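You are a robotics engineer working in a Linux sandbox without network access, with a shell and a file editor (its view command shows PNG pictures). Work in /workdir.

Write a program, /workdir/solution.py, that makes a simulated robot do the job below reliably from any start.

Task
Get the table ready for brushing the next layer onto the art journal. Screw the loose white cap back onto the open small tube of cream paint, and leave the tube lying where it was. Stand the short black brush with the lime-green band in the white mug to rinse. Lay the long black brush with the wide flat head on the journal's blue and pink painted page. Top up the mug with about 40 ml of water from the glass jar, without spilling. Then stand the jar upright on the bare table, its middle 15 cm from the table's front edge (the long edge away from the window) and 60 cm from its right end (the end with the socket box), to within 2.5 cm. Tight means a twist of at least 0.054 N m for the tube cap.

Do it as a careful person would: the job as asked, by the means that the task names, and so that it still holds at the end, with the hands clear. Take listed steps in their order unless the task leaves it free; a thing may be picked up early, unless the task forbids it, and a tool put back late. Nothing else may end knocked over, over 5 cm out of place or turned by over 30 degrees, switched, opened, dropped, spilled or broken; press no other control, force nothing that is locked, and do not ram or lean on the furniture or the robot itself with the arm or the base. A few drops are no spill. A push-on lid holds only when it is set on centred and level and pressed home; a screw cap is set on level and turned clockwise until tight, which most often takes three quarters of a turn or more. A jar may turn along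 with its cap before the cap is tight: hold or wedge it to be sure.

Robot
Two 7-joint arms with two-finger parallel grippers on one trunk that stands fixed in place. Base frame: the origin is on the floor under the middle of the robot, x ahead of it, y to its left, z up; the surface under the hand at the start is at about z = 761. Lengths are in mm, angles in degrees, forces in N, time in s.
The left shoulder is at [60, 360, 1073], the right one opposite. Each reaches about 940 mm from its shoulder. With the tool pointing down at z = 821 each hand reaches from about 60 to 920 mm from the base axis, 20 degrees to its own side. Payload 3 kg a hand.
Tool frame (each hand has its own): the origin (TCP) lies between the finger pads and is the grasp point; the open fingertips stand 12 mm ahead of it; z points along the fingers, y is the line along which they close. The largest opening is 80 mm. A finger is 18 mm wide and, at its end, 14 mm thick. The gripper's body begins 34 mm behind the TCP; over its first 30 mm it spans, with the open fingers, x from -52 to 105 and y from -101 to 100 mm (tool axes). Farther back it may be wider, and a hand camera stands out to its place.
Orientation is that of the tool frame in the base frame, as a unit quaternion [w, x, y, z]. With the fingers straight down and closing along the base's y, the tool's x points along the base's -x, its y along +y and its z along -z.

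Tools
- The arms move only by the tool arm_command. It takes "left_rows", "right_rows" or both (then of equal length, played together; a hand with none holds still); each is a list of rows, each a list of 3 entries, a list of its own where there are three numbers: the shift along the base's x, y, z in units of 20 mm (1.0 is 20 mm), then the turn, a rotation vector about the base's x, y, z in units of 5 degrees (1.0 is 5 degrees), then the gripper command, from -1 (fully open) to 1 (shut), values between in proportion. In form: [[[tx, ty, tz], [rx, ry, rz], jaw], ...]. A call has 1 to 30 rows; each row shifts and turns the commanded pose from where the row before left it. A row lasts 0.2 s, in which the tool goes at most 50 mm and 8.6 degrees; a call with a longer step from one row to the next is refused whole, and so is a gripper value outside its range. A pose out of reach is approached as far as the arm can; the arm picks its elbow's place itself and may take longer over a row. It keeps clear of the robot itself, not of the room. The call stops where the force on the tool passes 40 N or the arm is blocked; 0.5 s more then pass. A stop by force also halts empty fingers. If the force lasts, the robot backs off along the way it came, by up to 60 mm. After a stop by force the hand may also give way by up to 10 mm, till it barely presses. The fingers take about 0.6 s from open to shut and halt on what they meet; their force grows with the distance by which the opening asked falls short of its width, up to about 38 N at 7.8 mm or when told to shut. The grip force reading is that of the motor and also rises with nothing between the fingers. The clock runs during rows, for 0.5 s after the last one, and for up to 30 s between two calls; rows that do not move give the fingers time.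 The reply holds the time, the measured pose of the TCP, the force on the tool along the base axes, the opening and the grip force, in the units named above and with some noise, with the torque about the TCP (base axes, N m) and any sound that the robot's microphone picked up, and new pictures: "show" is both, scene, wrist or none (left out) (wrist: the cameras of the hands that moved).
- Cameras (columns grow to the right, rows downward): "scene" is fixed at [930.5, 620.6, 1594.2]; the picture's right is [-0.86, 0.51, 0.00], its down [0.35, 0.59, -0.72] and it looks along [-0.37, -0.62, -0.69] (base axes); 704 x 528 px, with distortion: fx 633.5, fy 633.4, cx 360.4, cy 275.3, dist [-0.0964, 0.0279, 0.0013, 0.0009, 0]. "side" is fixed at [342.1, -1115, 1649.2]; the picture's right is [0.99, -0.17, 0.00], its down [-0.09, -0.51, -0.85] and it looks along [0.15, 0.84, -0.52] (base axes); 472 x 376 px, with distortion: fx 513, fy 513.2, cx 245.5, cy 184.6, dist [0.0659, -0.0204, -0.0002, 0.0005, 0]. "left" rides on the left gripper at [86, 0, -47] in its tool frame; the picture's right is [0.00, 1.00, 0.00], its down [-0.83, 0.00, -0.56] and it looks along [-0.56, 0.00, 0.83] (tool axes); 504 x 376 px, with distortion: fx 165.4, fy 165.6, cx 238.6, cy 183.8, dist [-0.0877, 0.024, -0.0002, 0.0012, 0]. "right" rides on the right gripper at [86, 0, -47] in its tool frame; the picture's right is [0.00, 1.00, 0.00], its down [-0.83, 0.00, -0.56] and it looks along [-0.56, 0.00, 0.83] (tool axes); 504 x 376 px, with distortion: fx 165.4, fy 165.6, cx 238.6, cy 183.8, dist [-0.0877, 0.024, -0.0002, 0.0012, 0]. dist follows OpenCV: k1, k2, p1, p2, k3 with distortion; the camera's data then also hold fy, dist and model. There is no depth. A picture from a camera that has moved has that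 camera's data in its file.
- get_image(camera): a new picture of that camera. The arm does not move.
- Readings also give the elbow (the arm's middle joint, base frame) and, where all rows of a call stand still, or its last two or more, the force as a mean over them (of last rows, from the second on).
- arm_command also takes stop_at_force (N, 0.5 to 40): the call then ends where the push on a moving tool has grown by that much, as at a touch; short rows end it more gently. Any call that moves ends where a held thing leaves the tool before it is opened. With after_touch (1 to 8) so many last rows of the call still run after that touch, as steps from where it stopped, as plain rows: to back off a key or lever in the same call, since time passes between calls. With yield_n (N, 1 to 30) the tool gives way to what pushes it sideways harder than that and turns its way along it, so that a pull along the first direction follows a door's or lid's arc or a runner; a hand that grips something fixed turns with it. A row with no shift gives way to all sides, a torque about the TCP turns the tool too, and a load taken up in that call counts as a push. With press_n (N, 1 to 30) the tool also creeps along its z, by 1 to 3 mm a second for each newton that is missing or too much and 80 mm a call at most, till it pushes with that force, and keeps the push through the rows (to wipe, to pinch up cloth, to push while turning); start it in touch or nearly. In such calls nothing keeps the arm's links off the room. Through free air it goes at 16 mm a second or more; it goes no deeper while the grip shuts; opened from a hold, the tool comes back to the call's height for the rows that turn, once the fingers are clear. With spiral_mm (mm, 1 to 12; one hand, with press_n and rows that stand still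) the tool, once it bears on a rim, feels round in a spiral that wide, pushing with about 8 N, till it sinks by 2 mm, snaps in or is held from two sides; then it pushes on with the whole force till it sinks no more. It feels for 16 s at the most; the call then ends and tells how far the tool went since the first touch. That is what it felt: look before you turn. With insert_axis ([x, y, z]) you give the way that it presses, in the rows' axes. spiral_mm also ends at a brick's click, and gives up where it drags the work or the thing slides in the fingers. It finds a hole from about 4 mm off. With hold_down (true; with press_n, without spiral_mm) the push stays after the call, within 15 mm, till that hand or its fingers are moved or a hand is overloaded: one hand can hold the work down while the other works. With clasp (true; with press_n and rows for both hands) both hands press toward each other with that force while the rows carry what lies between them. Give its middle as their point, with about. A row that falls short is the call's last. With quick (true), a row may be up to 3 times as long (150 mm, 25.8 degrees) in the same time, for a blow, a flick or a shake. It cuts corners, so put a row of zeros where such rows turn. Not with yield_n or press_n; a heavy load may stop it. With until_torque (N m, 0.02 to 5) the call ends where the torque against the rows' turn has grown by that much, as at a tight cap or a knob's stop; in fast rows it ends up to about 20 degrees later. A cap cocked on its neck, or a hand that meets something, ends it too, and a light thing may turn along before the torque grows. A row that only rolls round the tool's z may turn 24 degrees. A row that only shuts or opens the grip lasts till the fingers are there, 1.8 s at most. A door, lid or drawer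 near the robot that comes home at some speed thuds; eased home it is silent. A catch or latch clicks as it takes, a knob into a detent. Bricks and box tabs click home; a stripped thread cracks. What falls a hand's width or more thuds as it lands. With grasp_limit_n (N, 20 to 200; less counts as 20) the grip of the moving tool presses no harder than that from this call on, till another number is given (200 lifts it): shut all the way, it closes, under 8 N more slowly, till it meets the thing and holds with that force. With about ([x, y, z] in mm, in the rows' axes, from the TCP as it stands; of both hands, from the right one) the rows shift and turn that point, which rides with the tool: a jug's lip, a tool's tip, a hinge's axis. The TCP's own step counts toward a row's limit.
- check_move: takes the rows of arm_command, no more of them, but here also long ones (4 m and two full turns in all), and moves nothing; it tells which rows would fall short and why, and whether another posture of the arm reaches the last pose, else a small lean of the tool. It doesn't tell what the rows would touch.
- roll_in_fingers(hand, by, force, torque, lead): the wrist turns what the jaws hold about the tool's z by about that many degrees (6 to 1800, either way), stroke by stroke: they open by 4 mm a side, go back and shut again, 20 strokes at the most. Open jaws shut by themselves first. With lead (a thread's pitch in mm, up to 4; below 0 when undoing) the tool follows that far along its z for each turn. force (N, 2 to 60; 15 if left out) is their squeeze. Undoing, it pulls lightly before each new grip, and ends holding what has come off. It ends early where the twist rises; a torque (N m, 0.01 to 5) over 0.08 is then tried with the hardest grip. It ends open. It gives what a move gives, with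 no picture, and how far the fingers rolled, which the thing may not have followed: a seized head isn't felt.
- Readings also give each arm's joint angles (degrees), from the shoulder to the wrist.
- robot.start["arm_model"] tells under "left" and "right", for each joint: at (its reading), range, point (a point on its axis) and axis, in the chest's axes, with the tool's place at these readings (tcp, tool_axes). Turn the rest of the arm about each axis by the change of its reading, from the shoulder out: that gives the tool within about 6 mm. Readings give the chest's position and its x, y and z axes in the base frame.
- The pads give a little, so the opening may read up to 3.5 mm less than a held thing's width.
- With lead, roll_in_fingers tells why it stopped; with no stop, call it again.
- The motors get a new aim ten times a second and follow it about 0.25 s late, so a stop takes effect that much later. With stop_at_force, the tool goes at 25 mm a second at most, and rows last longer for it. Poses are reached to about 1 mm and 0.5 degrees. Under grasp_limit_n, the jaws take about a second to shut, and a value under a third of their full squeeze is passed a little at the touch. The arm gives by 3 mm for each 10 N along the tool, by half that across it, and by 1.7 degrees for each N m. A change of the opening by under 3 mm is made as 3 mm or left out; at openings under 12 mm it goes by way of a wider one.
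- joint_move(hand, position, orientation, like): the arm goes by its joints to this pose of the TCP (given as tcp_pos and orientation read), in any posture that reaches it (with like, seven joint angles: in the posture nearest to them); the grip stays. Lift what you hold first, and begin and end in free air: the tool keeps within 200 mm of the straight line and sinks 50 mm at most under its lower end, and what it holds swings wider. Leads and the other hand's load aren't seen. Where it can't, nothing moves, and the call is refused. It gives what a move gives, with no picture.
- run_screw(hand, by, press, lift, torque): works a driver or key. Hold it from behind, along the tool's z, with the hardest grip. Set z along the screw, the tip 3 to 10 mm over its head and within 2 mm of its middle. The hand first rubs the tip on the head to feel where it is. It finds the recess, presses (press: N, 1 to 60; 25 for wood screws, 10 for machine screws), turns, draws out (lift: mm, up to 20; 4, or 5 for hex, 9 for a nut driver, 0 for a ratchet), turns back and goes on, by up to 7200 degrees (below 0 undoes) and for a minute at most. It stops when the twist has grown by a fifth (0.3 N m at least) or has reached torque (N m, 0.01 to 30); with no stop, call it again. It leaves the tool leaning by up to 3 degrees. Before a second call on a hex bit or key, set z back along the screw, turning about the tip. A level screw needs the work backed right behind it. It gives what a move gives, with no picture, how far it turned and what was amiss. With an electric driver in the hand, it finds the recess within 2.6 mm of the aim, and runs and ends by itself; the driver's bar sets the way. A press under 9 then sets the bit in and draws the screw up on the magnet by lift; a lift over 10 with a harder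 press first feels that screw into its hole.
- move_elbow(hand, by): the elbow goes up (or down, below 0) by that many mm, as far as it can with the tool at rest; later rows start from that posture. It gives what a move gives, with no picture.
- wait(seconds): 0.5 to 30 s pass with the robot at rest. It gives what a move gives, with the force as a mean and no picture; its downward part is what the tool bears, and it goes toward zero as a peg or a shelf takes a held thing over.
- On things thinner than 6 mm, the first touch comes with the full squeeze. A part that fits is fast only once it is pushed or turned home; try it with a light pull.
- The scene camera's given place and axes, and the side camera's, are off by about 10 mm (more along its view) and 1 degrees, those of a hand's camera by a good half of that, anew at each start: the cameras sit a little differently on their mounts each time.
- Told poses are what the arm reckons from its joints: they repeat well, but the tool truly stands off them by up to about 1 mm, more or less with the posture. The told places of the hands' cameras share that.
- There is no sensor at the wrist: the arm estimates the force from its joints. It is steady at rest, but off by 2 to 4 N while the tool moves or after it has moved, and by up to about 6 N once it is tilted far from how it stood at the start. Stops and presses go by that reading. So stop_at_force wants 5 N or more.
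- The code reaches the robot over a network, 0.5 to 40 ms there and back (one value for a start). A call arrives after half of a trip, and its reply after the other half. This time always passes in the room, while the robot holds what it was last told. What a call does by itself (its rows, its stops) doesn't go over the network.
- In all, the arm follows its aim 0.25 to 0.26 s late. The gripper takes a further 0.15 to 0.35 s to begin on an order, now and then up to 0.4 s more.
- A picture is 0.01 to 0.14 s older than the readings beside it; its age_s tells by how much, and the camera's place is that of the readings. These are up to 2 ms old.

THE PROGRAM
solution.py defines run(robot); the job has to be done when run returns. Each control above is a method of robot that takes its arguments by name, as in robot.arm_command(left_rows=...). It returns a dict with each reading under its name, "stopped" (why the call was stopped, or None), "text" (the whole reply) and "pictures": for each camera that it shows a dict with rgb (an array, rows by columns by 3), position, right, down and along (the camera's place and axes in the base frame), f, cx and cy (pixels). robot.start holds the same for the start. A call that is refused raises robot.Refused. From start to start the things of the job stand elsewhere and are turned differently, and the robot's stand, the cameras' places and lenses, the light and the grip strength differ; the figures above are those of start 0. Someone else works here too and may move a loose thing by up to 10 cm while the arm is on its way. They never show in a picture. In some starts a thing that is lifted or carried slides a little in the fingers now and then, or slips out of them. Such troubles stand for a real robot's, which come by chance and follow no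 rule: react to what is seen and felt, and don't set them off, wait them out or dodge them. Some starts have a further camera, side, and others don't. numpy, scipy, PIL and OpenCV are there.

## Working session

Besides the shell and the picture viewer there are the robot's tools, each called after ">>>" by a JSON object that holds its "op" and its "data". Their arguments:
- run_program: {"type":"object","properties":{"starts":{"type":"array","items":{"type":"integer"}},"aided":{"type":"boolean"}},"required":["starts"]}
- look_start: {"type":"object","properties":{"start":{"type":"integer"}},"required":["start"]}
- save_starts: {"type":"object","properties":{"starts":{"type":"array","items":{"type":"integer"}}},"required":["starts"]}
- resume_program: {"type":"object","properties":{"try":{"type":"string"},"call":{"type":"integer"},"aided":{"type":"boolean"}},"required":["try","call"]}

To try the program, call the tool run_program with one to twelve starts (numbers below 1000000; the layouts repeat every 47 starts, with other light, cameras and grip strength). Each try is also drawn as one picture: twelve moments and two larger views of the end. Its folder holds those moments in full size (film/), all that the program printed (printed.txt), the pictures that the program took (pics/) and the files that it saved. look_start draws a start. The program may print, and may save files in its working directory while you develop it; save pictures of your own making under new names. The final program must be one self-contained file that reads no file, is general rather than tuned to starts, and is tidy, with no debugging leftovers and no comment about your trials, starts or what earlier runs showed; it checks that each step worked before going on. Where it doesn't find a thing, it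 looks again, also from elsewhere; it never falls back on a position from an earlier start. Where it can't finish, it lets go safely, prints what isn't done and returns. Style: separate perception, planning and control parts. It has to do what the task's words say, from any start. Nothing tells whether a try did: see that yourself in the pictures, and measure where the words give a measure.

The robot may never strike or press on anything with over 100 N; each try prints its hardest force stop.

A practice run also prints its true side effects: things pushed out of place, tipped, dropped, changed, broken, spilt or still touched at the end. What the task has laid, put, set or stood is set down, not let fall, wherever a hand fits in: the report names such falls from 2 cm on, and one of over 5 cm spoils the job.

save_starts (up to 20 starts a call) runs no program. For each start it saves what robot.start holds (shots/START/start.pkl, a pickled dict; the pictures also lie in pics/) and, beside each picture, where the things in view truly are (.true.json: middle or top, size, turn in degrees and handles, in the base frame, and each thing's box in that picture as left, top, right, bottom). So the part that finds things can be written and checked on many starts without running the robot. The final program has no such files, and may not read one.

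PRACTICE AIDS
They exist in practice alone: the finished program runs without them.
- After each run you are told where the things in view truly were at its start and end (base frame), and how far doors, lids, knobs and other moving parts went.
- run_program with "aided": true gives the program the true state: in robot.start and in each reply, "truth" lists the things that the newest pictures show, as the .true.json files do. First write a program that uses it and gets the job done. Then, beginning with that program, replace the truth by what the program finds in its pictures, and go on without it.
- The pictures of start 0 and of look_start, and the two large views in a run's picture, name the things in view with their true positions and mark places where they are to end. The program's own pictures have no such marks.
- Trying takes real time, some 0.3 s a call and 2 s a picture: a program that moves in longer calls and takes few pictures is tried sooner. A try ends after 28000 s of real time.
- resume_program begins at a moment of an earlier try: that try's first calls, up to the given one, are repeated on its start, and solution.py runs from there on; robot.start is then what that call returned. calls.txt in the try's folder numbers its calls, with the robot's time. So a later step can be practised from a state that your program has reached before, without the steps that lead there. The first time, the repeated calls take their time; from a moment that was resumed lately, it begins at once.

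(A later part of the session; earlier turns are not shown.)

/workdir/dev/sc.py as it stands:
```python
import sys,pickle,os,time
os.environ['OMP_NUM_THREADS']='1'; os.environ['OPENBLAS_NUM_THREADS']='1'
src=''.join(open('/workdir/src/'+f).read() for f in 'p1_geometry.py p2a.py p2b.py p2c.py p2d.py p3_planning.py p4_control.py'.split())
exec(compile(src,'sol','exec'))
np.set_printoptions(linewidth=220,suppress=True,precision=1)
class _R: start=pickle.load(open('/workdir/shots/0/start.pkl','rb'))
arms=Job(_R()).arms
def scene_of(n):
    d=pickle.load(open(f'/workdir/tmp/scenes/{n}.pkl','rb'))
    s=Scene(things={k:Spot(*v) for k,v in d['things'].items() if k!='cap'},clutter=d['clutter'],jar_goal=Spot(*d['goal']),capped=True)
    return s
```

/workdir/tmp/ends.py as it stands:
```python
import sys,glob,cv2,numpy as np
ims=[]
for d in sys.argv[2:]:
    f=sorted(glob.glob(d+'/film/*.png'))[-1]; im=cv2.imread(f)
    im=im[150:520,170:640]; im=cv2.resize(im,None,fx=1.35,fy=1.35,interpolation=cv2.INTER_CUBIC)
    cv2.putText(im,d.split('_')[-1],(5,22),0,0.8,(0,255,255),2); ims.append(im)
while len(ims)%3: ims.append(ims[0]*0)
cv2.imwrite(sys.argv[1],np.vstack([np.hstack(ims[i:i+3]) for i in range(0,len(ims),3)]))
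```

>>> {"op": "run_program", "data": {"starts": [166,167,168,169,170,172,173,174,188,189,190,191]}}

```text
start 166: the program ran to its end; ended at 505 s after 283 calls; force stops 0; side effects: none; picture: runs/068_start166/film.png
truly, at the start (base frame, mm): small cream paint tube middle [430.0, 180.0, 772.0], turned -90.0 degrees; lime-banded brush middle [638.0, 29.0, 766.0], turned 1.0 degrees; rinsing mug middle [883.0, 24.0, 810.0], turned -63.0 degrees; wide flat brush middle [854.0, -195.0, 767.0], turned 105.0 degrees; art journal middle [667.0, 122.0, 766.0], turned -89.0 degrees; water jar middle [945.0, -138.0, 825.0], turned 85.0 degrees; table front top [345.0, 100.0, 760.0], turned -90.0 degrees; heat tool switch middle [736.0, -371.0, 816.0], slid to 0.0 (shut 0.0, open 12.0); peach paint dab middle [615.0, -68.0, 765.0], slid to -0.0 (shut 0.0, open 1.0); pink paint dab middle [636.0, -71.0, 765.0], slid to -0.0 (shut 0.0, open 1.0); cream paint dab middle [589.0, -62.0, 765.0], slid to -0.0 (shut 0.0, open 1.0); red paint dab middle [663.0, -71.0, 765.0], slid to -0.0 (shut 0.0, open 1.0); heat tool middle [742.0, -371.0, 786.0], turned 2.0 degrees; paint palette middle [659.0, -56.0, 762.0], turned -92.0 degrees; clip lever middle [670.0, 201.0, 777.0], turned to -1.5 degrees (shut -31.0, open 30.0); large pink paint tube middle [682.0, 287.0, 774.0], turned -82.0 degrees
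truly, at the end (base frame, mm): small cream paint tube middle [430.0, 179.0, 772.0], turned -90.0 degrees; lime-banded brush middle [866.0, 41.0, 847.0], turned -94.0 degrees; rinsing mug middle [883.0, 24.0, 810.0], turned -63.0 degrees; wide flat brush middle [661.0, 123.0, 777.0], turned 27.0 degrees; art journal middle [667.0, 122.0, 766.0], turned -89.0 degrees; water jar middle [371.0, -149.0, 824.0], turned 172.0 degrees; table front top [345.0, 100.0, 760.0], turned -90.0 degrees; white canvas board middle [562.0, 630.0, 761.0], turned -87.0 degrees; ribbon offcut middle [573.0, 371.0, 762.0], its own corners [[555.0, 388.0, 762.0], [579.0, 349.0, 762.0], [591.0, 355.0, 762.0], [568.0, 393.0, 762.0]], 100% lying open
truly, parts that move: heat tool switch slides from 0 (shut) to 12 (open) mm: 0 at the start, 0 to 0 on the way, 0 at the end; peach paint dab slides from 0 (shut) to 1 (open) mm: -0 at the start, -0 to -0 on the way, -0 at the end; pink paint dab slides from 0 (shut) to 1 (open) mm: -0 at the start, -0 to -0 on the way, -0 at the end; cream paint dab slides from 0 (shut) to 1 (open) mm: -0 at the start, -0 to -0 on the way, -0 at the end; red paint dab slides from 0 (shut) to 1 (open) mm: -0 at the start, -0 to -0 on the way, -0 at the end; clip lever turns from -31 (shut) to 30 (open) degrees: -1.5 at the start, -31 to -1.4 on the way, -31 at the end; painted page turns from 0 (shut) to 180 (open) degrees: -0 at the start, -0 to -0 on the way, -0 at the end; lime-banded brush bristles turns from -45 (shut) to 45 (open) degrees: 0.1 at the start, -0.2 to 6.3 on the way, -0.2 at the end
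all done

start 167: the program ran to its end; ended at 507 s after 279 calls; force stops 0; side effects: none; picture: runs/068_start167/film.png
truly, at the start (base frame, mm): small cream paint tube middle [480.0, 80.0, 772.0], turned -90.0 degrees; lime-banded brush middle [632.0, -76.0, 766.0], turned 1.0 degrees; rinsing mug middle [909.0, -123.0, 810.0], turned 11.0 degrees; wide flat brush middle [925.0, -353.0, 767.0], turned -171.0 degrees; art journal middle [717.0, 22.0, 766.0], turned -89.0 degrees; water jar middle [730.0, -318.0, 825.0], turned -71.0 degrees; table front top [395.0, 0.0, 760.0], turned -90.0 degrees; pink grid ruler middle [574.0, 129.0, 762.0], turned -91.0 degrees; ribbon offcut middle [623.0, 271.0, 762.0], its own corners [[605.0, 288.0, 762.0], [628.0, 250.0, 762.0], [641.0, 255.0, 762.0], [618.0, 293.0, 762.0]], 100% lying open; clip lever middle [720.0, 101.0, 777.0], turned to -1.5 degrees (shut -31.0, open 30.0); cream paint dab middle [639.0, -162.0, 765.0], slid to -0.0 (shut 0.0, open 1.0); peach paint dab middle [665.0, -168.0, 765.0], slid to -0.0 (shut 0.0, open 1.0); bulldog clip middle [719.0, 110.0, 769.0], turned -89.0 degrees; large pink paint tube middle [732.0, 187.0, 774.0], turned -82.0 degrees; pink paint dab middle [686.0, -171.0, 765.0], slid to -0.0 (shut 0.0, open 1.0); large peach paint tube middle [736.0, 240.0, 774.0], turned -90.0 degrees
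truly, at the end (base frame, mm): small cream paint tube middle [480.0, 79.0, 772.0], turned -90.0 degrees; lime-banded brush middle [932.0, -150.0, 843.0], turned 151.0 degrees; rinsing mug middle [909.0, -123.0, 810.0], turned 11.0 degrees; wide flat brush middle [729.0, 24.0, 777.0], turned -154.0 degrees; art journal middle [717.0, 22.0, 766.0], turned -89.0 degrees; water jar middle [423.0, -247.0, 824.0], turned -129.0 degrees; table front top [395.0, 0.0, 760.0], turned -90.0 degrees; white canvas board middle [612.0, 530.0, 761.0], turned -87.0 degrees
truly, parts that move: clip lever turns from -31 (shut) to 30 (open) degrees: -1.5 at the start, -31 to -1.5 on the way, -1.5 at the end; cream paint dab slides from 0 (shut) to 1 (open) mm: -0 at the start, -0 to -0 on the way, -0 at the end; peach paint dab slides from 0 (shut) to 1 (open) mm: -0 at the start, -0 to -0 on the way, -0 at the end; pink paint dab slides from 0 (shut) to 1 (open) mm: -0 at the start, -0 to -0 on the way, -0 at the end; painted page turns from 0 (shut) to 180 (open) degrees: -0 at the start, -0 to -0 on the way, -0 at the end; red paint dab slides from 0 (shut) to 1 (open) mm: -0 at the start, -0 to -0 on the way, -0 at the end; lime-banded brush bristles turns from -45 (shut) to 45 (open) degrees: 0.1 at the start, -0.4 to 0.1 on the way, -0.4 at the end; heat tool switch slides from 0 (shut) to 12 (open) mm: 0 at the start, 0 to 0 on the way, 0 at the end
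all done

start 168: the program ran to its end; ended at 524 s after 283 calls; force stops 0; side effects: none; picture: runs/068_start168/film.png
truly, at the start (base frame, mm): small cream paint tube middle [430.0, 180.0, 772.0], turned -90.0 degrees; lime-banded brush middle [638.0, 29.0, 766.0], turned 1.0 degrees; rinsing mug middle [868.0, 25.0, 810.0], turned -109.0 degrees; wide flat brush middle [597.0, -141.0, 767.0], turned 0.0 degrees; art journal middle [667.0, 122.0, 766.0], turned -89.0 degrees; water jar middle [924.0, -115.0, 825.0], turned 126.0 degrees; table front top [345.0, 100.0, 760.0], turned -90.0 degrees; pink grid ruler middle [524.0, 229.0, 762.0], turned -91.0 degrees; clip lever middle [670.0, 201.0, 777.0], turned to -1.5 degrees (shut -31.0, open 30.0); cream paint dab middle [589.0, -62.0, 765.0], slid to -0.0 (shut 0.0, open 1.0); tube cap middle [400.0, 40.0, 769.0], turned -90.0 degrees; bulldog clip middle [669.0, 210.0, 769.0], turned -89.0 degrees; peach paint dab middle [615.0, -68.0, 765.0], slid to -0.0 (shut 0.0, open 1.0); painted page middle [667.0, 122.0, 771.0], turned to -0.0 degrees (shut 0.0, open 180.0); pink paint dab middle [636.0, -71.0, 765.0], slid to -0.0 (shut 0.0, open 1.0); ribbon offcut middle [573.0, 371.0, 762.0], its own corners [[555.0, 388.0, 762.0], [579.0, 349.0, 762.0], [591.0, 355.0, 762.0], [568.0, 393.0, 762.0]], 100% lying open
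truly, at the end (base frame, mm): small cream paint tube middle [430.0, 180.0, 772.0], turned -90.0 degrees; lime-banded brush middle [838.0, 52.0, 847.0], turned -61.0 degrees; rinsing mug middle [868.0, 25.0, 810.0], turned -109.0 degrees; wide flat brush middle [659.0, 116.0, 777.0], turned 29.0 degrees; art journal middle [667.0, 122.0, 766.0], turned -89.0 degrees; water jar middle [372.0, -149.0, 824.0], turned -150.0 degrees; table front top [345.0, 100.0, 760.0], turned -90.0 degrees; white canvas board middle [562.0, 630.0, 761.0], turned -87.0 degrees; ribbon offcut middle [573.0, 371.0, 762.0], its own corners [[555.0, 388.0, 762.0], [579.0, 349.0, 762.0], [591.0, 355.0, 762.0], [568.0, 393.0, 762.0]], 100% lying open
truly, parts that move: clip lever turns from -31 (shut) to 30 (open) degrees: -1.5 at the start, -31 to -1.4 on the way, -31 at the end; cream paint dab slides from 0 (shut) to 1 (open) mm: -0 at the start, -0 to -0 on the way, -0 at the end; peach paint dab slides from 0 (shut) to 1 (open) mm: -0 at the start, -0 to -0 on the way, -0 at the end; painted page turns from 0 (shut) to 180 (open) degrees: -0 at the start, -0 to -0 on the way, -0 at the end; pink paint dab slides from 0 (shut) to 1 (open) mm: -0 at the start, -0 to -0 on the way, -0 at the end; lime-banded brush bristles turns from -45 (shut) to 45 (open) degrees: 0.1 at the start, -1.9 to 0.1 on the way, -0.2 at the end; red paint dab slides from 0 (shut) to 1 (open) mm: -0 at the start, -0 to -0 on the way, -0 at the end; wide flat brush bristles turns from -45 (shut) to 45 (open) degrees: 0.1 at the start, -2.1 to 0.1 on the way, 0.1 at the end
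all done

start 169: the program ran to its end; ended at 497 s after 283 calls; force stops 0; side effects: none; picture: runs/068_start169/film.png
truly, at the start (base frame, mm): small cream paint tube middle [480.0, 80.0, 772.0], turned -90.0 degrees; lime-banded brush middle [688.0, -71.0, 766.0], turned 1.0 degrees; rinsing mug middle [883.0, -95.0, 810.0], turned -100.0 degrees; wide flat brush middle [798.0, -280.0, 767.0], turned -3.0 degrees; art journal middle [717.0, 22.0, 766.0], turned -89.0 degrees; water jar middle [867.0, -190.0, 825.0], turned -112.0 degrees; table front top [395.0, 0.0, 760.0], turned -90.0 degrees; clip lever middle [720.0, 101.0, 777.0], turned to -1.5 degrees (shut -31.0, open 30.0); pink grid ruler middle [574.0, 129.0, 762.0], turned -91.0 degrees; bulldog clip middle [719.0, 110.0, 769.0], turned -89.0 degrees; large pink paint tube middle [732.0, 187.0, 774.0], turned -82.0 degrees; painted page middle [717.0, 22.0, 771.0], turned to -0.0 degrees (shut 0.0, open 180.0); ribbon offcut middle [623.0, 271.0, 762.0], its own corners [[605.0, 288.0, 762.0], [628.0, 249.0, 762.0], [641.0, 254.0, 762.0], [618.0, 293.0, 762.0]], 100% lying open; large peach paint tube middle [736.0, 240.0, 774.0], turned -90.0 degrees; tube cap middle [793.0, 158.0, 779.0], turned 100.0 degrees; nozzle cap middle [824.0, 200.0, 783.0], turned -82.0 degrees
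truly, at the end (base frame, mm): small cream paint tube middle [479.0, 80.0, 772.0], turned -90.0 degrees; lime-banded brush middle [879.0, -74.0, 843.0], turned -123.0 degrees; rinsing mug middle [883.0, -95.0, 810.0], turned -100.0 degrees; wide flat brush middle [708.0, 21.0, 777.0], turned 26.0 degrees; art journal middle [717.0, 22.0, 766.0], turned -89.0 degrees; water jar middle [421.0, -247.0, 824.0], turned -39.0 degrees; table front top [395.0, 0.0, 760.0], turned -90.0 degrees; white canvas board middle [612.0, 530.0, 761.0], turned -87.0 degrees
truly, parts that move: clip lever turns from -31 (shut) to 30 (open) degrees: -1.5 at the start, -31 to -1.4 on the way, -31 at the end; painted page turns from 0 (shut) to 180 (open) degrees: -0 at the start, -0 to -0 on the way, -0 at the end; cream paint dab slides from 0 (shut) to 1 (open) mm: -0 at the start, -0 to -0 on the way, -0 at the end; peach paint dab slides from 0 (shut) to 1 (open) mm: -0 at the start, -0 to -0 on the way, -0 at the end; pink paint dab slides from 0 (shut) to 1 (open) mm: -0 at the start, -0 to -0 on the way, -0 at the end; red paint dab slides from 0 (shut) to 1 (open) mm: -0 at the start, -0 to -0 on the way, -0 at the end; heat tool switch slides from 0 (shut) to 12 (open) mm: 0 at the start, 0 to 0 on the way, 0 at the end; wide flat brush bristles turns from -45 (shut) to 45 (open) degrees: 0.1 at the start, -2.5 to 0.1 on the way, 0.1 at the end
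all done

start 170: the program ran to its end; ended at 488 s after 284 calls; force stops 0; side effects: none; picture: runs/068_start170/film.png
truly, at the start (base frame, mm): small cream paint tube middle [430.0, 130.0, 772.0], turned -90.0 degrees; lime-banded brush middle [588.0, -36.0, 766.0], turned 8.0 degrees; rinsing mug middle [833.0, -45.0, 810.0], turned -100.0 degrees; wide flat brush middle [751.0, -223.0, 767.0], turned 5.0 degrees; art journal middle [667.0, 72.0, 766.0], turned -89.0 degrees; water jar middle [817.0, -140.0, 825.0], turned -112.0 degrees; table front top [345.0, 50.0, 760.0], turned -90.0 degrees; clip lever middle [670.0, 151.0, 777.0], turned to -1.5 degrees (shut -31.0, open 30.0); large pink paint tube middle [682.0, 237.0, 774.0], turned -82.0 degrees; pink grid ruler middle [524.0, 179.0, 762.0], turned -91.0 degrees; bulldog clip middle [669.0, 160.0, 769.0], turned -89.0 degrees; large peach paint tube middle [686.0, 290.0, 774.0], turned -90.0 degrees; tube cap middle [743.0, 208.0, 779.0], turned 100.0 degrees; ribbon offcut middle [573.0, 321.0, 762.0], its own corners [[555.0, 338.0, 762.0], [579.0, 299.0, 762.0], [591.0, 305.0, 762.0], [568.0, 343.0, 762.0]], 100% lying open; painted page middle [667.0, 72.0, 771.0], turned to -0.0 degrees (shut 0.0, open 180.0); nozzle cap middle [774.0, 250.0, 783.0], turned -82.0 degrees
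truly, at the end (base frame, mm): small cream paint tube middle [431.0, 128.0, 772.0], turned -91.0 degrees; lime-banded brush middle [815.0, -20.0, 843.0], turned -90.0 degrees; rinsing mug middle [833.0, -45.0, 810.0], turned -100.0 degrees; wide flat brush middle [679.0, 68.0, 777.0], turned -158.0 degrees; art journal middle [667.0, 72.0, 766.0], turned -89.0 degrees; water jar middle [370.0, -196.0, 824.0], turned -29.0 degrees; table front top [345.0, 50.0, 760.0], turned -90.0 degrees; white canvas board middle [562.0, 580.0, 761.0], turned -87.0 degrees
truly, parts that move: clip lever turns from -31 (shut) to 30 (open) degrees: -1.5 at the start, -31 to -1.5 on the way, -31 at the end; painted page turns from 0 (shut) to 180 (open) degrees: -0 at the start, -0 to -0 on the way, -0 at the end; lime-banded brush bristles turns from -45 (shut) to 45 (open) degrees: 0.1 at the start, -0.4 to 0.1 on the way, -0.4 at the end; cream paint dab slides from 0 (shut) to 1 (open) mm: -0 at the start, -0 to -0 on the way, -0 at the end; peach paint dab slides from 0 (shut) to 1 (open) mm: -0 at the start, -0 to -0 on the way, -0 at the end; pink paint dab slides from 0 (shut) to 1 (open) mm: -0 at the start, -0 to -0 on the way, -0 at the end; red paint dab slides from 0 (shut) to 1 (open) mm: -0 at the start, -0 to -0 on the way, -0 at the end; heat tool switch slides from 0 (shut) to 12 (open) mm: 0 at the start, 0 to 0 on the way, 0 at the end
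all done

start 172: the program ran to its end; ended at 2442 s after 1363 calls; force stops 0; side effects: cream tube was pushed out of place; picture: runs/068_start172/film.png
truly, at the start (base frame, mm): small cream paint tube middle [480.0, 130.0, 772.0], turned -90.0 degrees; lime-banded brush middle [688.0, -21.0, 766.0], turned 1.0 degrees; rinsing mug middle [955.0, -148.0, 810.0], turned 47.0 degrees; wide flat brush middle [647.0, -191.0, 767.0], turned 0.0 degrees; art journal middle [717.0, 72.0, 766.0], turned -89.0 degrees; water jar middle [696.0, -280.0, 825.0], turned 158.0 degrees; table front top [395.0, 50.0, 760.0], turned -90.0 degrees; clip lever middle [720.0, 151.0, 777.0], turned to -1.5 degrees (shut -31.0, open 30.0); large pink paint tube middle [732.0, 237.0, 774.0], turned -82.0 degrees; large peach paint tube middle [736.0, 290.0, 774.0], turned -90.0 degrees; bulldog clip middle [719.0, 160.0, 769.0], turned -89.0 degrees; pink grid ruler middle [574.0, 179.0, 762.0], turned -91.0 degrees; tube cap middle [793.0, 208.0, 779.0], turned 100.0 degrees; ribbon offcut middle [623.0, 321.0, 762.0], its own corners [[605.0, 338.0, 762.0], [629.0, 299.0, 762.0], [641.0, 304.0, 762.0], [618.0, 343.0, 762.0]], 100% lying open; nozzle cap middle [824.0, 250.0, 783.0], turned -82.0 degrees; nozzle cap middle [830.0, 290.0, 783.0], turned -90.0 degrees
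truly, at the end (base frame, mm): small cream paint tube middle [458.0, 239.0, 772.0], turned -149.0 degrees; lime-banded brush middle [688.0, -21.0, 766.0], turned 1.0 degrees; rinsing mug middle [955.0, -148.0, 810.0], turned 47.0 degrees; wide flat brush middle [647.0, -191.0, 767.0], turned 0.0 degrees; art journal middle [717.0, 72.0, 766.0], turned -89.0 degrees; water jar middle [696.0, -280.0, 825.0], turned 158.0 degrees; table front top [395.0, 50.0, 760.0], turned -90.0 degrees; white canvas board middle [612.0, 580.0, 761.0], turned -87.0 degrees
truly, parts that move: clip lever turns from -31 (shut) to 30 (open) degrees: -1.5 at the start, -1.5 to -1.5 on the way, -1.5 at the end; painted page turns from 0 (shut) to 180 (open) degrees: -0 at the start, -0 to -0 on the way, -0 at the end; cream paint dab slides from 0 (shut) to 1 (open) mm: -0 at the start, -0 to -0 on the way, -0 at the end; lime-banded brush bristles turns from -45 (shut) to 45 (open) degrees: 0.1 at the start, 0.1 to 0.1 on the way, 0.1 at the end; peach paint dab slides from 0 (shut) to 1 (open) mm: -0 at the start, -0 to -0 on the way, -0 at the end; pink paint dab slides from 0 (shut) to 1 (open) mm: -0 at the start, -0 to -0 on the way, -0 at the end; red paint dab slides from 0 (shut) to 1 (open) mm: -0 at the start, -0 to -0 on the way, -0 at the end; wide flat brush bristles turns from -45 (shut) to 45 (open) degrees: 0.1 at the start, 0.1 to 0.1 on the way, 0.1 at the end
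trouble: the cap slipped out of the fingers
trouble: the tube is not where it was put
trouble: not found: cap
trouble: there is no safe way for the tipped cap
trouble: not found: cap
trouble: not found: cap
trouble: not found: cap
trouble: not found: cap
trouble: there is no safe way for the cap
trouble: there is no safe way for the cap
trouble: there is no safe way for the cap
trouble: there is no safe way for the cap
trouble: there is no safe way for the cap
trouble: there is no safe way for the cap
trouble: there is no safe way for the cap
trouble: there is no safe way for the cap
not done: screw the cap onto the tube; stand the short brush in the mug; lay the long brush on the page; top up the mug and stand the jar in its place

start 173: the program ran to its end; ended at 527 s after 282 calls; force stops 0; side effects: none; picture: runs/068_start173/film.png
truly, at the start (base frame, mm): small cream paint tube middle [430.0, 180.0, 772.0], turned -90.0 degrees; lime-banded brush middle [638.0, 29.0, 766.0], turned 1.0 degrees; rinsing mug middle [833.0, 5.0, 810.0], turned -100.0 degrees; wide flat brush middle [714.0, -220.0, 767.0], turned -10.0 degrees; art journal middle [667.0, 122.0, 766.0], turned -89.0 degrees; water jar middle [912.0, -210.0, 825.0], turned -139.0 degrees; table front top [345.0, 100.0, 760.0], turned -90.0 degrees; heat tool switch middle [736.0, -371.0, 816.0], slid to 0.0 (shut 0.0, open 12.0); pink grid ruler middle [524.0, 229.0, 762.0], turned -91.0 degrees; heat tool middle [742.0, -371.0, 786.0], turned 2.0 degrees; clip lever middle [670.0, 201.0, 777.0], turned to -1.5 degrees (shut -31.0, open 30.0); ribbon offcut middle [573.0, 371.0, 762.0], its own corners [[555.0, 388.0, 762.0], [579.0, 349.0, 762.0], [591.0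, 355.0, 762.0], [568.0, 393.0, 762.0]], 100% lying open; bulldog clip middle [669.0, 210.0, 769.0], turned -89.0 degrees; large pink paint tube middle [682.0, 287.0, 774.0], turned -82.0 degrees; painted page middle [667.0, 122.0, 771.0], turned to -0.0 degrees (shut 0.0, open 180.0); large peach paint tube middle [686.0, 340.0, 774.0], turned -90.0 degrees
truly, at the end (base frame, mm): small cream paint tube middle [431.0, 179.0, 772.0], turned -90.0 degrees; lime-banded brush middle [835.0, 19.0, 843.0], turned -151.0 degrees; rinsing mug middle [833.0, 5.0, 810.0], turned -100.0 degrees; wide flat brush middle [659.0, 119.0, 777.0], turned 28.0 degrees; art journal middle [667.0, 122.0, 766.0], turned -89.0 degrees; water jar middle [373.0, -150.0, 824.0], turned -174.0 degrees; table front top [345.0, 100.0, 760.0], turned -90.0 degrees; white canvas board middle [562.0, 630.0, 761.0], turned -87.0 degrees; ribbon offcut middle [573.0, 371.0, 762.0], its own corners [[555.0, 388.0, 762.0], [579.0, 349.0, 762.0], [591.0, 355.0, 762.0], [568.0, 393.0, 762.0]], 100% lying open
truly, parts that move: heat tool switch slides from 0 (shut) to 12 (open) mm: 0 at the start, 0 to 0 on the way, 0 at the end; clip lever turns from -31 (shut) to 30 (open) degrees: -1.5 at the start, -31 to -1.4 on the way, -31 at the end; painted page turns from 0 (shut) to 180 (open) degrees: -0 at the start, -0 to -0 on the way, -0 at the end; cream paint dab slides from 0 (shut) to 1 (open) mm: -0 at the start, -0 to -0 on the way, -0 at the end; lime-banded brush bristles turns from -45 (shut) to 45 (open) degrees: 0.1 at the start, -0.4 to 0.1 on the way, -0.4 at the end; peach paint dab slides from 0 (shut) to 1 (open) mm: -0 at the start, -0 to -0 on the way, -0 at the end; pink paint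 dab slides from 0 (shut) to 1 (open) mm: -0 at the start, -0 to -0 on the way, -0 at the end; red paint dab slides from 0 (shut) to 1 (open) mm: -0 at the start, -0 to -0 on the way, -0 at the end
all done

start 174: the program ran to its end; ended at 517 s after 279 calls; force stops 0; side effects: none; picture: runs/068_start174/film.png
truly, at the start (base frame, mm): small cream paint tube middle [480.0, 130.0, 772.0], turned -90.0 degrees; lime-banded brush middle [688.0, -21.0, 766.0], turned 1.0 degrees; rinsing mug middle [883.0, -45.0, 810.0], turned -100.0 degrees; wide flat brush middle [830.0, -265.0, 767.0], turned -151.0 degrees; art journal middle [717.0, 72.0, 766.0], turned -89.0 degrees; water jar middle [867.0, -140.0, 825.0], turned -112.0 degrees; table front top [395.0, 50.0, 760.0], turned -90.0 degrees; pink grid ruler middle [574.0, 179.0, 762.0], turned -91.0 degrees; ribbon offcut middle [623.0, 321.0, 762.0], its own corners [[605.0, 338.0, 762.0], [629.0, 299.0, 762.0], [641.0, 304.0, 762.0], [618.0, 343.0, 762.0]], 100% lying open; cream paint dab middle [639.0, -112.0, 765.0], slid to -0.0 (shut 0.0, open 1.0)
truly, at the end (base frame, mm): small cream paint tube middle [478.0, 121.0, 772.0], turned -93.0 degrees; lime-banded brush middle [879.0, -20.0, 848.0], turned -120.0 degrees; rinsing mug middle [883.0, -45.0, 810.0], turned -100.0 degrees; wide flat brush middle [707.0, 73.0, 777.0], turned 25.0 degrees; art journal middle [718.0, 72.0, 766.0], turned -89.0 degrees; water jar middle [421.0, -201.0, 824.0], turned -42.0 degrees; table front top [395.0, 50.0, 760.0], turned -90.0 degrees; white canvas board middle [612.0, 580.0, 761.0], turned -87.0 degrees
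truly, parts that move: cream paint dab slides from 0 (shut) to 1 (open) mm: -0 at the start, -0 to -0 on the way, -0 at the end; clip lever turns from -31 (shut) to 30 (open) degrees: -1.5 at the start, -31 to -1.2 on the way, -31 at the end; painted page turns from 0 (shut) to 180 (open) degrees: -0 at the start, -0 to -0 on the way, -0 at the end; lime-banded brush bristles turns from -45 (shut) to 45 (open) degrees: 0.1 at the start, -1 to 0.1 on the way, -0.2 at the end; peach paint dab slides from 0 (shut) to 1 (open) mm: -0 at the start, -0 to -0 on the way, -0 at the end; pink paint dab slides from 0 (shut) to 1 (open) mm: -0 at the start, -0 to -0 on the way, -0 at the end; red paint dab slides from 0 (shut) to 1 (open) mm: -0 at the start, -0 to -0 on the way, -0 at the end; wide flat brush bristles turns from -45 (shut) to 45 (open) degrees: 0.1 at the start, -2.4 to 0.1 on the way, 0.1 at the end
all done

start 188: the program ran to its end; ended at 626 s after 346 calls; force stops 0; side effects: none; picture: runs/068_start188/film.png
truly, at the start (base frame, mm): small cream paint tube middle [430.0, 180.0, 772.0], turned -90.0 degrees; lime-banded brush middle [638.0, 29.0, 766.0], turned 1.0 degrees; rinsing mug middle [902.0, 108.0, 810.0], turned -10.0 degrees; wide flat brush middle [841.0, -218.0, 767.0], turned 156.0 degrees; art journal middle [667.0, 122.0, 766.0], turned -89.0 degrees; water jar middle [872.0, -33.0, 825.0], turned 26.0 degrees; table front top [345.0, 100.0, 760.0], turned -90.0 degrees; pink grid ruler middle [524.0, 229.0, 762.0], turned -91.0 degrees; clip lever middle [670.0, 201.0, 777.0], turned to -1.5 degrees (shut -31.0, open 30.0); ribbon offcut middle [573.0, 371.0, 762.0], its own corners [[555.0, 388.0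, 762.0], [579.0, 349.0, 762.0], [591.0, 355.0, 762.0], [568.0, 393.0, 762.0]], 100% lying open; large pink paint tube middle [682.0, 287.0, 774.0], turned -82.0 degrees; bulldog clip middle [669.0, 210.0, 769.0], turned -89.0 degrees; large peach paint tube middle [686.0, 340.0, 774.0], turned -90.0 degrees; tube cap middle [743.0, 258.0, 779.0], turned 100.0 degrees; painted page middle [667.0, 122.0, 771.0], turned to -0.0 degrees (shut 0.0, open 180.0); nozzle cap middle [774.0, 300.0, 783.0], turned -82.0 degrees
truly, at the end (base frame, mm): small cream paint tube middle [431.0, 178.0, 772.0], turned -90.0 degrees; lime-banded brush middle [910.0, 109.0, 843.0], turned -122.0 degrees; rinsing mug middle [902.0, 108.0, 810.0], turned -10.0 degrees; wide flat brush middle [659.0, 118.0, 777.0], turned 29.0 degrees; art journal middle [668.0, 122.0, 766.0], turned -89.0 degrees; water jar middle [375.0, -150.0, 824.0], turned -20.0 degrees; table front top [345.0, 100.0, 760.0], turned -90.0 degrees; white canvas board middle [562.0, 630.0, 761.0], turned -87.0 degrees; ribbon offcut middle [573.0, 371.0, 762.0], its own corners [[555.0, 388.0, 762.0], [579.0, 349.0, 762.0], [591.0, 355.0, 762.0], [568.0, 393.0, 762.0]], 100% lying open
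truly, parts that move: clip lever turns from -31 (shut) to 30 (open) degrees: -1.5 at the start, -31 to -1.4 on the way, -31 at the end; painted page turns from 0 (shut) to 180 (open) degrees: -0 at the start, -0 to -0 on the way, -0 at the end; cream paint dab slides from 0 (shut) to 1 (open) mm: -0 at the start, -0 to -0 on the way, -0 at the end; lime-banded brush bristles turns from -45 (shut) to 45 (open) degrees: 0.1 at the start, -0.4 to 0.1 on the way, -0.4 at the end; peach paint dab slides from 0 (shut) to 1 (open) mm: -0 at the start, -0 to -0 on the way, -0 at the end; pink paint dab slides from 0 (shut) to 1 (open) mm: -0 at the start, -0 to -0 on the way, -0 at the end; red paint dab slides from 0 (shut) to 1 (open) mm: -0 at the start, -0 to -0 on the way, -0 at the end; wide flat brush bristles turns from -45 (shut) to 45 (open) degrees: 0.1 at the start, -3.1 to 0.1 on the way, 0.1 at the end
trouble: the cap slipped out of the fingers
all done

start 189: the program ran to its end; ended at 500 s after 283 calls; force stops 0; side effects: none; picture: runs/068_start189/film.png
truly, at the start (base frame, mm): small cream paint tube middle [480.0, 130.0, 772.0], turned -90.0 degrees; lime-banded brush middle [688.0, -21.0, 766.0], turned 1.0 degrees; rinsing mug middle [910.0, -97.0, 810.0], turned 40.0 degrees; wide flat brush middle [602.0, -293.0, 767.0], turned 15.0 degrees; art journal middle [717.0, 72.0, 766.0], turned -89.0 degrees; water jar middle [866.0, -231.0, 825.0], turned -159.0 degrees; table front top [395.0, 50.0, 760.0], turned -90.0 degrees; pink grid ruler middle [574.0, 179.0, 762.0], turned -91.0 degrees; heat tool switch middle [786.0, -421.0, 816.0], slid to 0.0 (shut 0.0, open 12.0); wide flat brush bristles middle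 [712.0, -262.0, 766.0], turned to 0.1 degrees (shut -45.0, open 45.0); tube cap middle [450.0, -10.0, 769.0], turned -90.0 degrees; heat tool middle [792.0, -421.0, 786.0], turned 2.0 degrees; clip lever middle [720.0, 151.0, 777.0], turned to -1.5 degrees (shut -31.0, open 30.0); bulldog clip middle [719.0, 160.0, 769.0], turned -89.0 degrees; ribbon offcut middle [623.0, 321.0, 762.0], its own corners [[605.0, 338.0, 762.0], [629.0, 299.0, 762.0], [641.0, 304.0, 762.0], [618.0, 343.0, 762.0]], 100% lying open; painted page middle [717.0, 72.0, 771.0], turned to -0.0 degrees (shut 0.0, open 180.0)
truly, at the end (base frame, mm): small cream paint tube middle [479.0, 128.0, 772.0], turned -91.0 degrees; lime-banded brush middle [921.0, -89.0, 843.0], turned -91.0 degrees; rinsing mug middle [910.0, -97.0, 810.0], turned 40.0 degrees; wide flat brush middle [709.0, 62.0, 777.0], turned 32.0 degrees; art journal middle [717.0, 72.0, 766.0], turned -89.0 degrees; water jar middle [420.0, -196.0, 824.0], turned -83.0 degrees; table front top [395.0, 50.0, 760.0], turned -90.0 degrees; white canvas board middle [612.0, 580.0, 761.0], turned -87.0 degrees
truly, parts that move: heat tool switch slides from 0 (shut) to 12 (open) mm: 0 at the start, 0 to 0 on the way, 0 at the end; wide flat brush bristles turns from -45 (shut) to 45 (open) degrees: 0.1 at the start, -3.1 to 0.1 on the way, 0.1 at the end; clip lever turns from -31 (shut) to 30 (open) degrees: -1.5 at the start, -31 to -1.4 on the way, -31 at the end; painted page turns from 0 (shut) to 180 (open) degrees: -0 at the start, -0 to -0 on the way, -0 at the end; cream paint dab slides from 0 (shut) to 1 (open) mm: -0 at the start, -0 to -0 on the way, -0 at the end; lime-banded brush bristles turns from -45 (shut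) to 45 (open) degrees: 0.1 at the start, -1.6 to 0.1 on the way, -0.4 at the end; peach paint dab slides from 0 (shut) to 1 (open) mm: -0 at the start, -0 to -0 on the way, -0 at the end; pink paint dab slides from 0 (shut) to 1 (open) mm: -0 at the start, -0 to -0 on the way, -0 at the end
all done

start 190: the program ran to its end; ended at 1014 s after 555 calls; force stops 0; side effects: none; picture: runs/068_start190/film.png
truly, at the start (base frame, mm): small cream paint tube middle [430.0, 130.0, 772.0], turned -90.0 degrees; lime-banded brush middle [638.0, -21.0, 766.0], turned 1.0 degrees; rinsing mug middle [874.0, -20.0, 810.0], turned -89.0 degrees; wide flat brush middle [534.0, -258.0, 767.0], turned 52.0 degrees; art journal middle [667.0, 72.0, 766.0], turned -89.0 degrees; water jar middle [689.0, -269.0, 825.0], turned 54.0 degrees; table front top [345.0, 50.0, 760.0], turned -90.0 degrees; clip lever middle [670.0, 151.0, 777.0], turned to -1.5 degrees (shut -31.0, open 30.0); bulldog clip middle [669.0, 160.0, 769.0], turned -89.0 degrees; large pink paint tube middle [682.0, 237.0, 774.0], turned -82.0 degrees; painted page middle [667.0, 73.0, 771.0], turned to -0.0 degrees (shut 0.0, open 180.0); pink grid ruler middle [524.0, 179.0, 762.0], turned -91.0 degrees; tube cap middle [743.0, 208.0, 779.0], turned 100.0 degrees; large peach paint tube middle [686.0, 290.0, 774.0], turned -90.0 degrees; nozzle cap middle [774.0, 251.0, 783.0], turned -82.0 degrees; ribbon offcut middle [573.0, 321.0, 762.0], its own corners [[555.0, 338.0, 762.0], [578.0, 300.0, 762.0], [591.0, 305.0, 762.0], [568.0, 343.0, 762.0]], 100% lying open
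truly, at the end (base frame, mm): small cream paint tube middle [432.0, 130.0, 772.0], turned -91.0 degrees; lime-banded brush middle [876.0, -11.0, 843.0], turned -152.0 degrees; rinsing mug middle [874.0, -20.0, 810.0], turned -89.0 degrees; wide flat brush middle [655.0, 75.0, 777.0], turned 21.0 degrees; art journal middle [667.0, 72.0, 766.0], turned -89.0 degrees; water jar middle [371.0, -196.0, 824.0], turned 74.0 degrees; table front top [345.0, 50.0, 760.0], turned -90.0 degrees; white canvas board middle [562.0, 580.0, 761.0], turned -87.0 degrees
truly, parts that move: clip lever turns from -31 (shut) to 30 (open) degrees: -1.5 at the start, -31 to -1.5 on the way, -1.5 at the end; painted page turns from 0 (shut) to 180 (open) degrees: -0 at the start, -0 to -0 on the way, -0 at the end; lime-banded brush bristles turns from -45 (shut) to 45 (open) degrees: 0.1 at the start, -0.5 to 0.1 on the way, -0.4 at the end; wide flat brush bristles turns from -45 (shut) to 45 (open) degrees: 0.1 at the start, -3.1 to 0.1 on the way, 0.1 at the end; cream paint dab slides from 0 (shut) to 1 (open) mm: -0 at the start, -0 to -0 on the way, -0 at the end; peach paint dab slides from 0 (shut) to 1 (open) mm: -0 at the start, -0 to -0 on the way, -0 at the end; pink paint dab slides from 0 (shut) to 1 (open) mm: -0 at the start, -0 to -0 on the way, -0 at the end; red paint dab slides from 0 (shut) to 1 (open) mm: -0 at the start, -0 to -0 on the way, -0 at the end
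trouble: the jar has swivelled between the pads
trouble: the jar is not where it was put
trouble: the jar has swivelled between the pads
all done

start 191: the program ran to its end; ended at 515 s after 280 calls; force stops 0; side effects: none; picture: runs/068_start191/film.png
truly, at the start (base frame, mm): small cream paint tube middle [430.0, 180.0, 772.0], turned -90.0 degrees; lime-banded brush middle [791.0, -189.0, 766.0], turned 97.0 degrees; rinsing mug middle [911.0, 21.0, 810.0], turned -87.0 degrees; wide flat brush middle [613.0, -136.0, 767.0], turned 6.0 degrees; art journal middle [667.0, 122.0, 766.0], turned -89.0 degrees; water jar middle [908.0, -140.0, 825.0], turned 104.0 degrees; table front top [345.0, 100.0, 760.0], turned -90.0 degrees; heat tool switch middle [736.0, -371.0, 816.0], slid to 0.0 (shut 0.0, open 12.0); heat tool middle [742.0, -371.0, 786.0], turned 2.0 degrees; wide flat brush bristles middle [727.0, -123.0, 766.0], turned to 0.1 degrees (shut -45.0, open 45.0); peach paint dab middle [615.0, -68.0, 765.0], slid to -0.0 (shut 0.0, open 1.0); pink paint dab middle [636.0, -71.0, 765.0], slid to -0.0 (shut 0.0, open 1.0); cream paint dab middle [589.0, -62.0, 765.0], slid to -0.0 (shut 0.0, open 1.0); red paint dab middle [663.0, -71.0, 765.0], slid to -0.0 (shut 0.0, open 1.0); paint palette middle [659.0, -56.0, 762.0], turned -92.0 degrees; lime-banded brush bristles middle [781.0, -103.0, 765.0], turned to 0.1 degrees (shut -45.0, open 45.0)
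truly, at the end (base frame, mm): small cream paint tube middle [431.0, 179.0, 772.0], turned -91.0 degrees; lime-banded brush middle [893.0, 43.0, 846.0], turned -92.0 degrees; rinsing mug middle [911.0, 21.0, 810.0], turned -87.0 degrees; wide flat brush middle [658.0, 117.0, 777.0], turned 29.0 degrees; art journal middle [667.0, 122.0, 766.0], turned -89.0 degrees; water jar middle [370.0, -149.0, 824.0], turned -170.0 degrees; table front top [345.0, 100.0, 760.0], turned -90.0 degrees; white canvas board middle [562.0, 630.0, 761.0], turned -87.0 degrees; ribbon offcut middle [573.0, 371.0, 762.0], its own corners [[555.0, 388.0, 762.0], [579.0, 349.0, 762.0], [591.0, 355.0, 762.0], [568.0, 393.0, 762.0]], 100% lying open
truly, parts that move: heat tool switch slides from 0 (shut) to 12 (open) mm: 0 at the start, 0 to 0 on the way, 0 at the end; wide flat brush bristles turns from -45 (shut) to 45 (open) degrees: 0.1 at the start, -2.7 to 0.1 on the way, 0.1 at the end; peach paint dab slides from 0 (shut) to 1 (open) mm: -0 at the start, -0 to -0 on the way, -0 at the end; pink paint dab slides from 0 (shut) to 1 (open) mm: -0 at the start, -0 to -0 on the way, -0 at the end; cream paint dab slides from 0 (shut) to 1 (open) mm: -0 at the start, -0 to -0 on the way, -0 at the end; red paint dab slides from 0 (shut) to 1 (open) mm: -0 at the start, -0 to -0 on the way, -0 at the end; lime-banded brush bristles turns from -45 (shut) to 45 (open) degrees: 0.1 at the start, -4.6 to 0.1 on the way, -0.3 at the end; clip lever turns from -31 (shut) to 30 (open) degrees: -1.5 at the start, -31 to -1.5 on the way, -31 at the end
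all done
```

```bash
cd /workdir; (timeout 300 python tmp/pour_from_pics.py $(ls -d runs/068_start* | grep -v 172) 2>&1 | tail -12); python tmp/ends.py tmp/ends.png runs/068_start*; sed -n 60,135p runs/068_start172/calls.txt | tr '\n' ';'; ls runs/068_start172/pics | grep png | head -60 | tr '\n' ' '
```

```text
068_start166 [225.7, 177.8] poured 47.9
068_start167 [237.1, 193.9] poured 43.2
068_start168 [179.0, 131.9] poured 47.1
068_start169 [196.8, 153.1] poured 43.7
068_start170 [210.0, 164.6] poured 45.4
068_start173 [218.3, 176.1] poured 42.2
068_start174 [185.4, 147.2] poured 38.2
068_start188 [176.1, 133.9] poured 42.2
068_start189 [211.7, 171.8] poured 39.9
068_start190 [223.1, 223.6, 223.1, 190.5, 177.3] poured 45.8
068_start191 [195.6, 150.2] poured 45.4
60 109.8 s arm_command;61 112.4 s arm_command;62 116.4 s joint_move;63 118.7 s arm_command;64 119.7 s wait;65 119.7 s get_image;66 121.6 s arm_command;67 122.6 s wait;68 122.7 s get_image;69 124.4 s arm_command;70 125.4 s wait;71 125.4 s get_image;72 126.8 s arm_command;73 129.3 s arm_command;74 131.2 s arm_command;75 133.3 s arm_command;76 135.5 s arm_command;77 142.0 s arm_command;78 143.5 s arm_command;79 148.2 s arm_command;80 149.0 s arm_command;81 150.0 s wait;82 150.0 s get_image;83 154.0 s arm_command;84 155.0 s wait;85 155.0 s get_image;86 157.4 s arm_command;87 158.4 s wait;88 158.4 s get_image;89 160.2 s arm_command;90 162.8 s arm_command;91 164.3 s arm_command;92 186.8 s roll_in_fingers;93 188.9 s roll_in_fingers;94 190.0 s arm_command;95 192.5 s arm_command;96 194.2 s arm_command;97 197.4 s joint_move;98 204.3 s arm_command;99 205.8 s arm_command;100 208.4 s arm_command;101 211.2 s arm_command;102 212.7 s arm_command;103 214.2 s arm_command;104 215.2 s arm_command;105 216.2 s wait;106 216.2 s get_image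;107 219.1 s arm_command;108 221.3 s joint_move;109 222.8 s arm_command;110 223.8 s arm_command;111 224.8 s wait;112 224.8 s get_image;113 227.0 s arm_command;114 228.0 s wait;115 228.0 s get_image;116 230.2 s arm_command;117 231.2 s wait;118 231.2 s get_image;119 233.7 s arm_command;120 234.7 s wait;121 234.8 s get_image;122 235.9 s arm_command;123 241.2 s joint_move;124 242.8 s arm_command;125 243.8 s wait;126 243.8 s get_image;127 245.6 s arm_command;128 249.7 s joint_move;129 252.1 s joint_move;130 254.0 s arm_command;131 254.9 s arm_command;132 256.0 s wait;133 256.0 s get_image;134 259.1 s arm_command;135 260.1 s wait;000_left.png 000_right.png 000_scene.png 000_side.png 007_left.png 011_left.png 014_left.png 018_left.png 024_left.png 033_right.png 036_right.png 040_right.png 043_right.png 047_right.png 053_right.png 060_right.png 064_right.png 067_right.png 080_left.png 084_left.png 087_left.png 1005_right.png 1008_right.png 1011_right.png 1014_right.png 1019_right.png 101_right.png 1027_left.png 1030_left.png 1033_left.png 1036_left.png 1041_left.png 1048_right.png 104_right.png 1051_right.png 1054_right.png 1057_right.png 1060_right.png 1065_right.png 1072_left.png 1075_left.png 1079_left.png 1082_left.png 1087_left.png 108_right.png 1094_right.png 1097_right.png 1100_right.png 1103_right.png 1108_right.png 1115_left.png 1118_left.png 1121_left.png 1125_left.png 1130_left.png 1137_right.png 1140_right.png 1143_right.png 1146_right.png 1149_right.png 
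```

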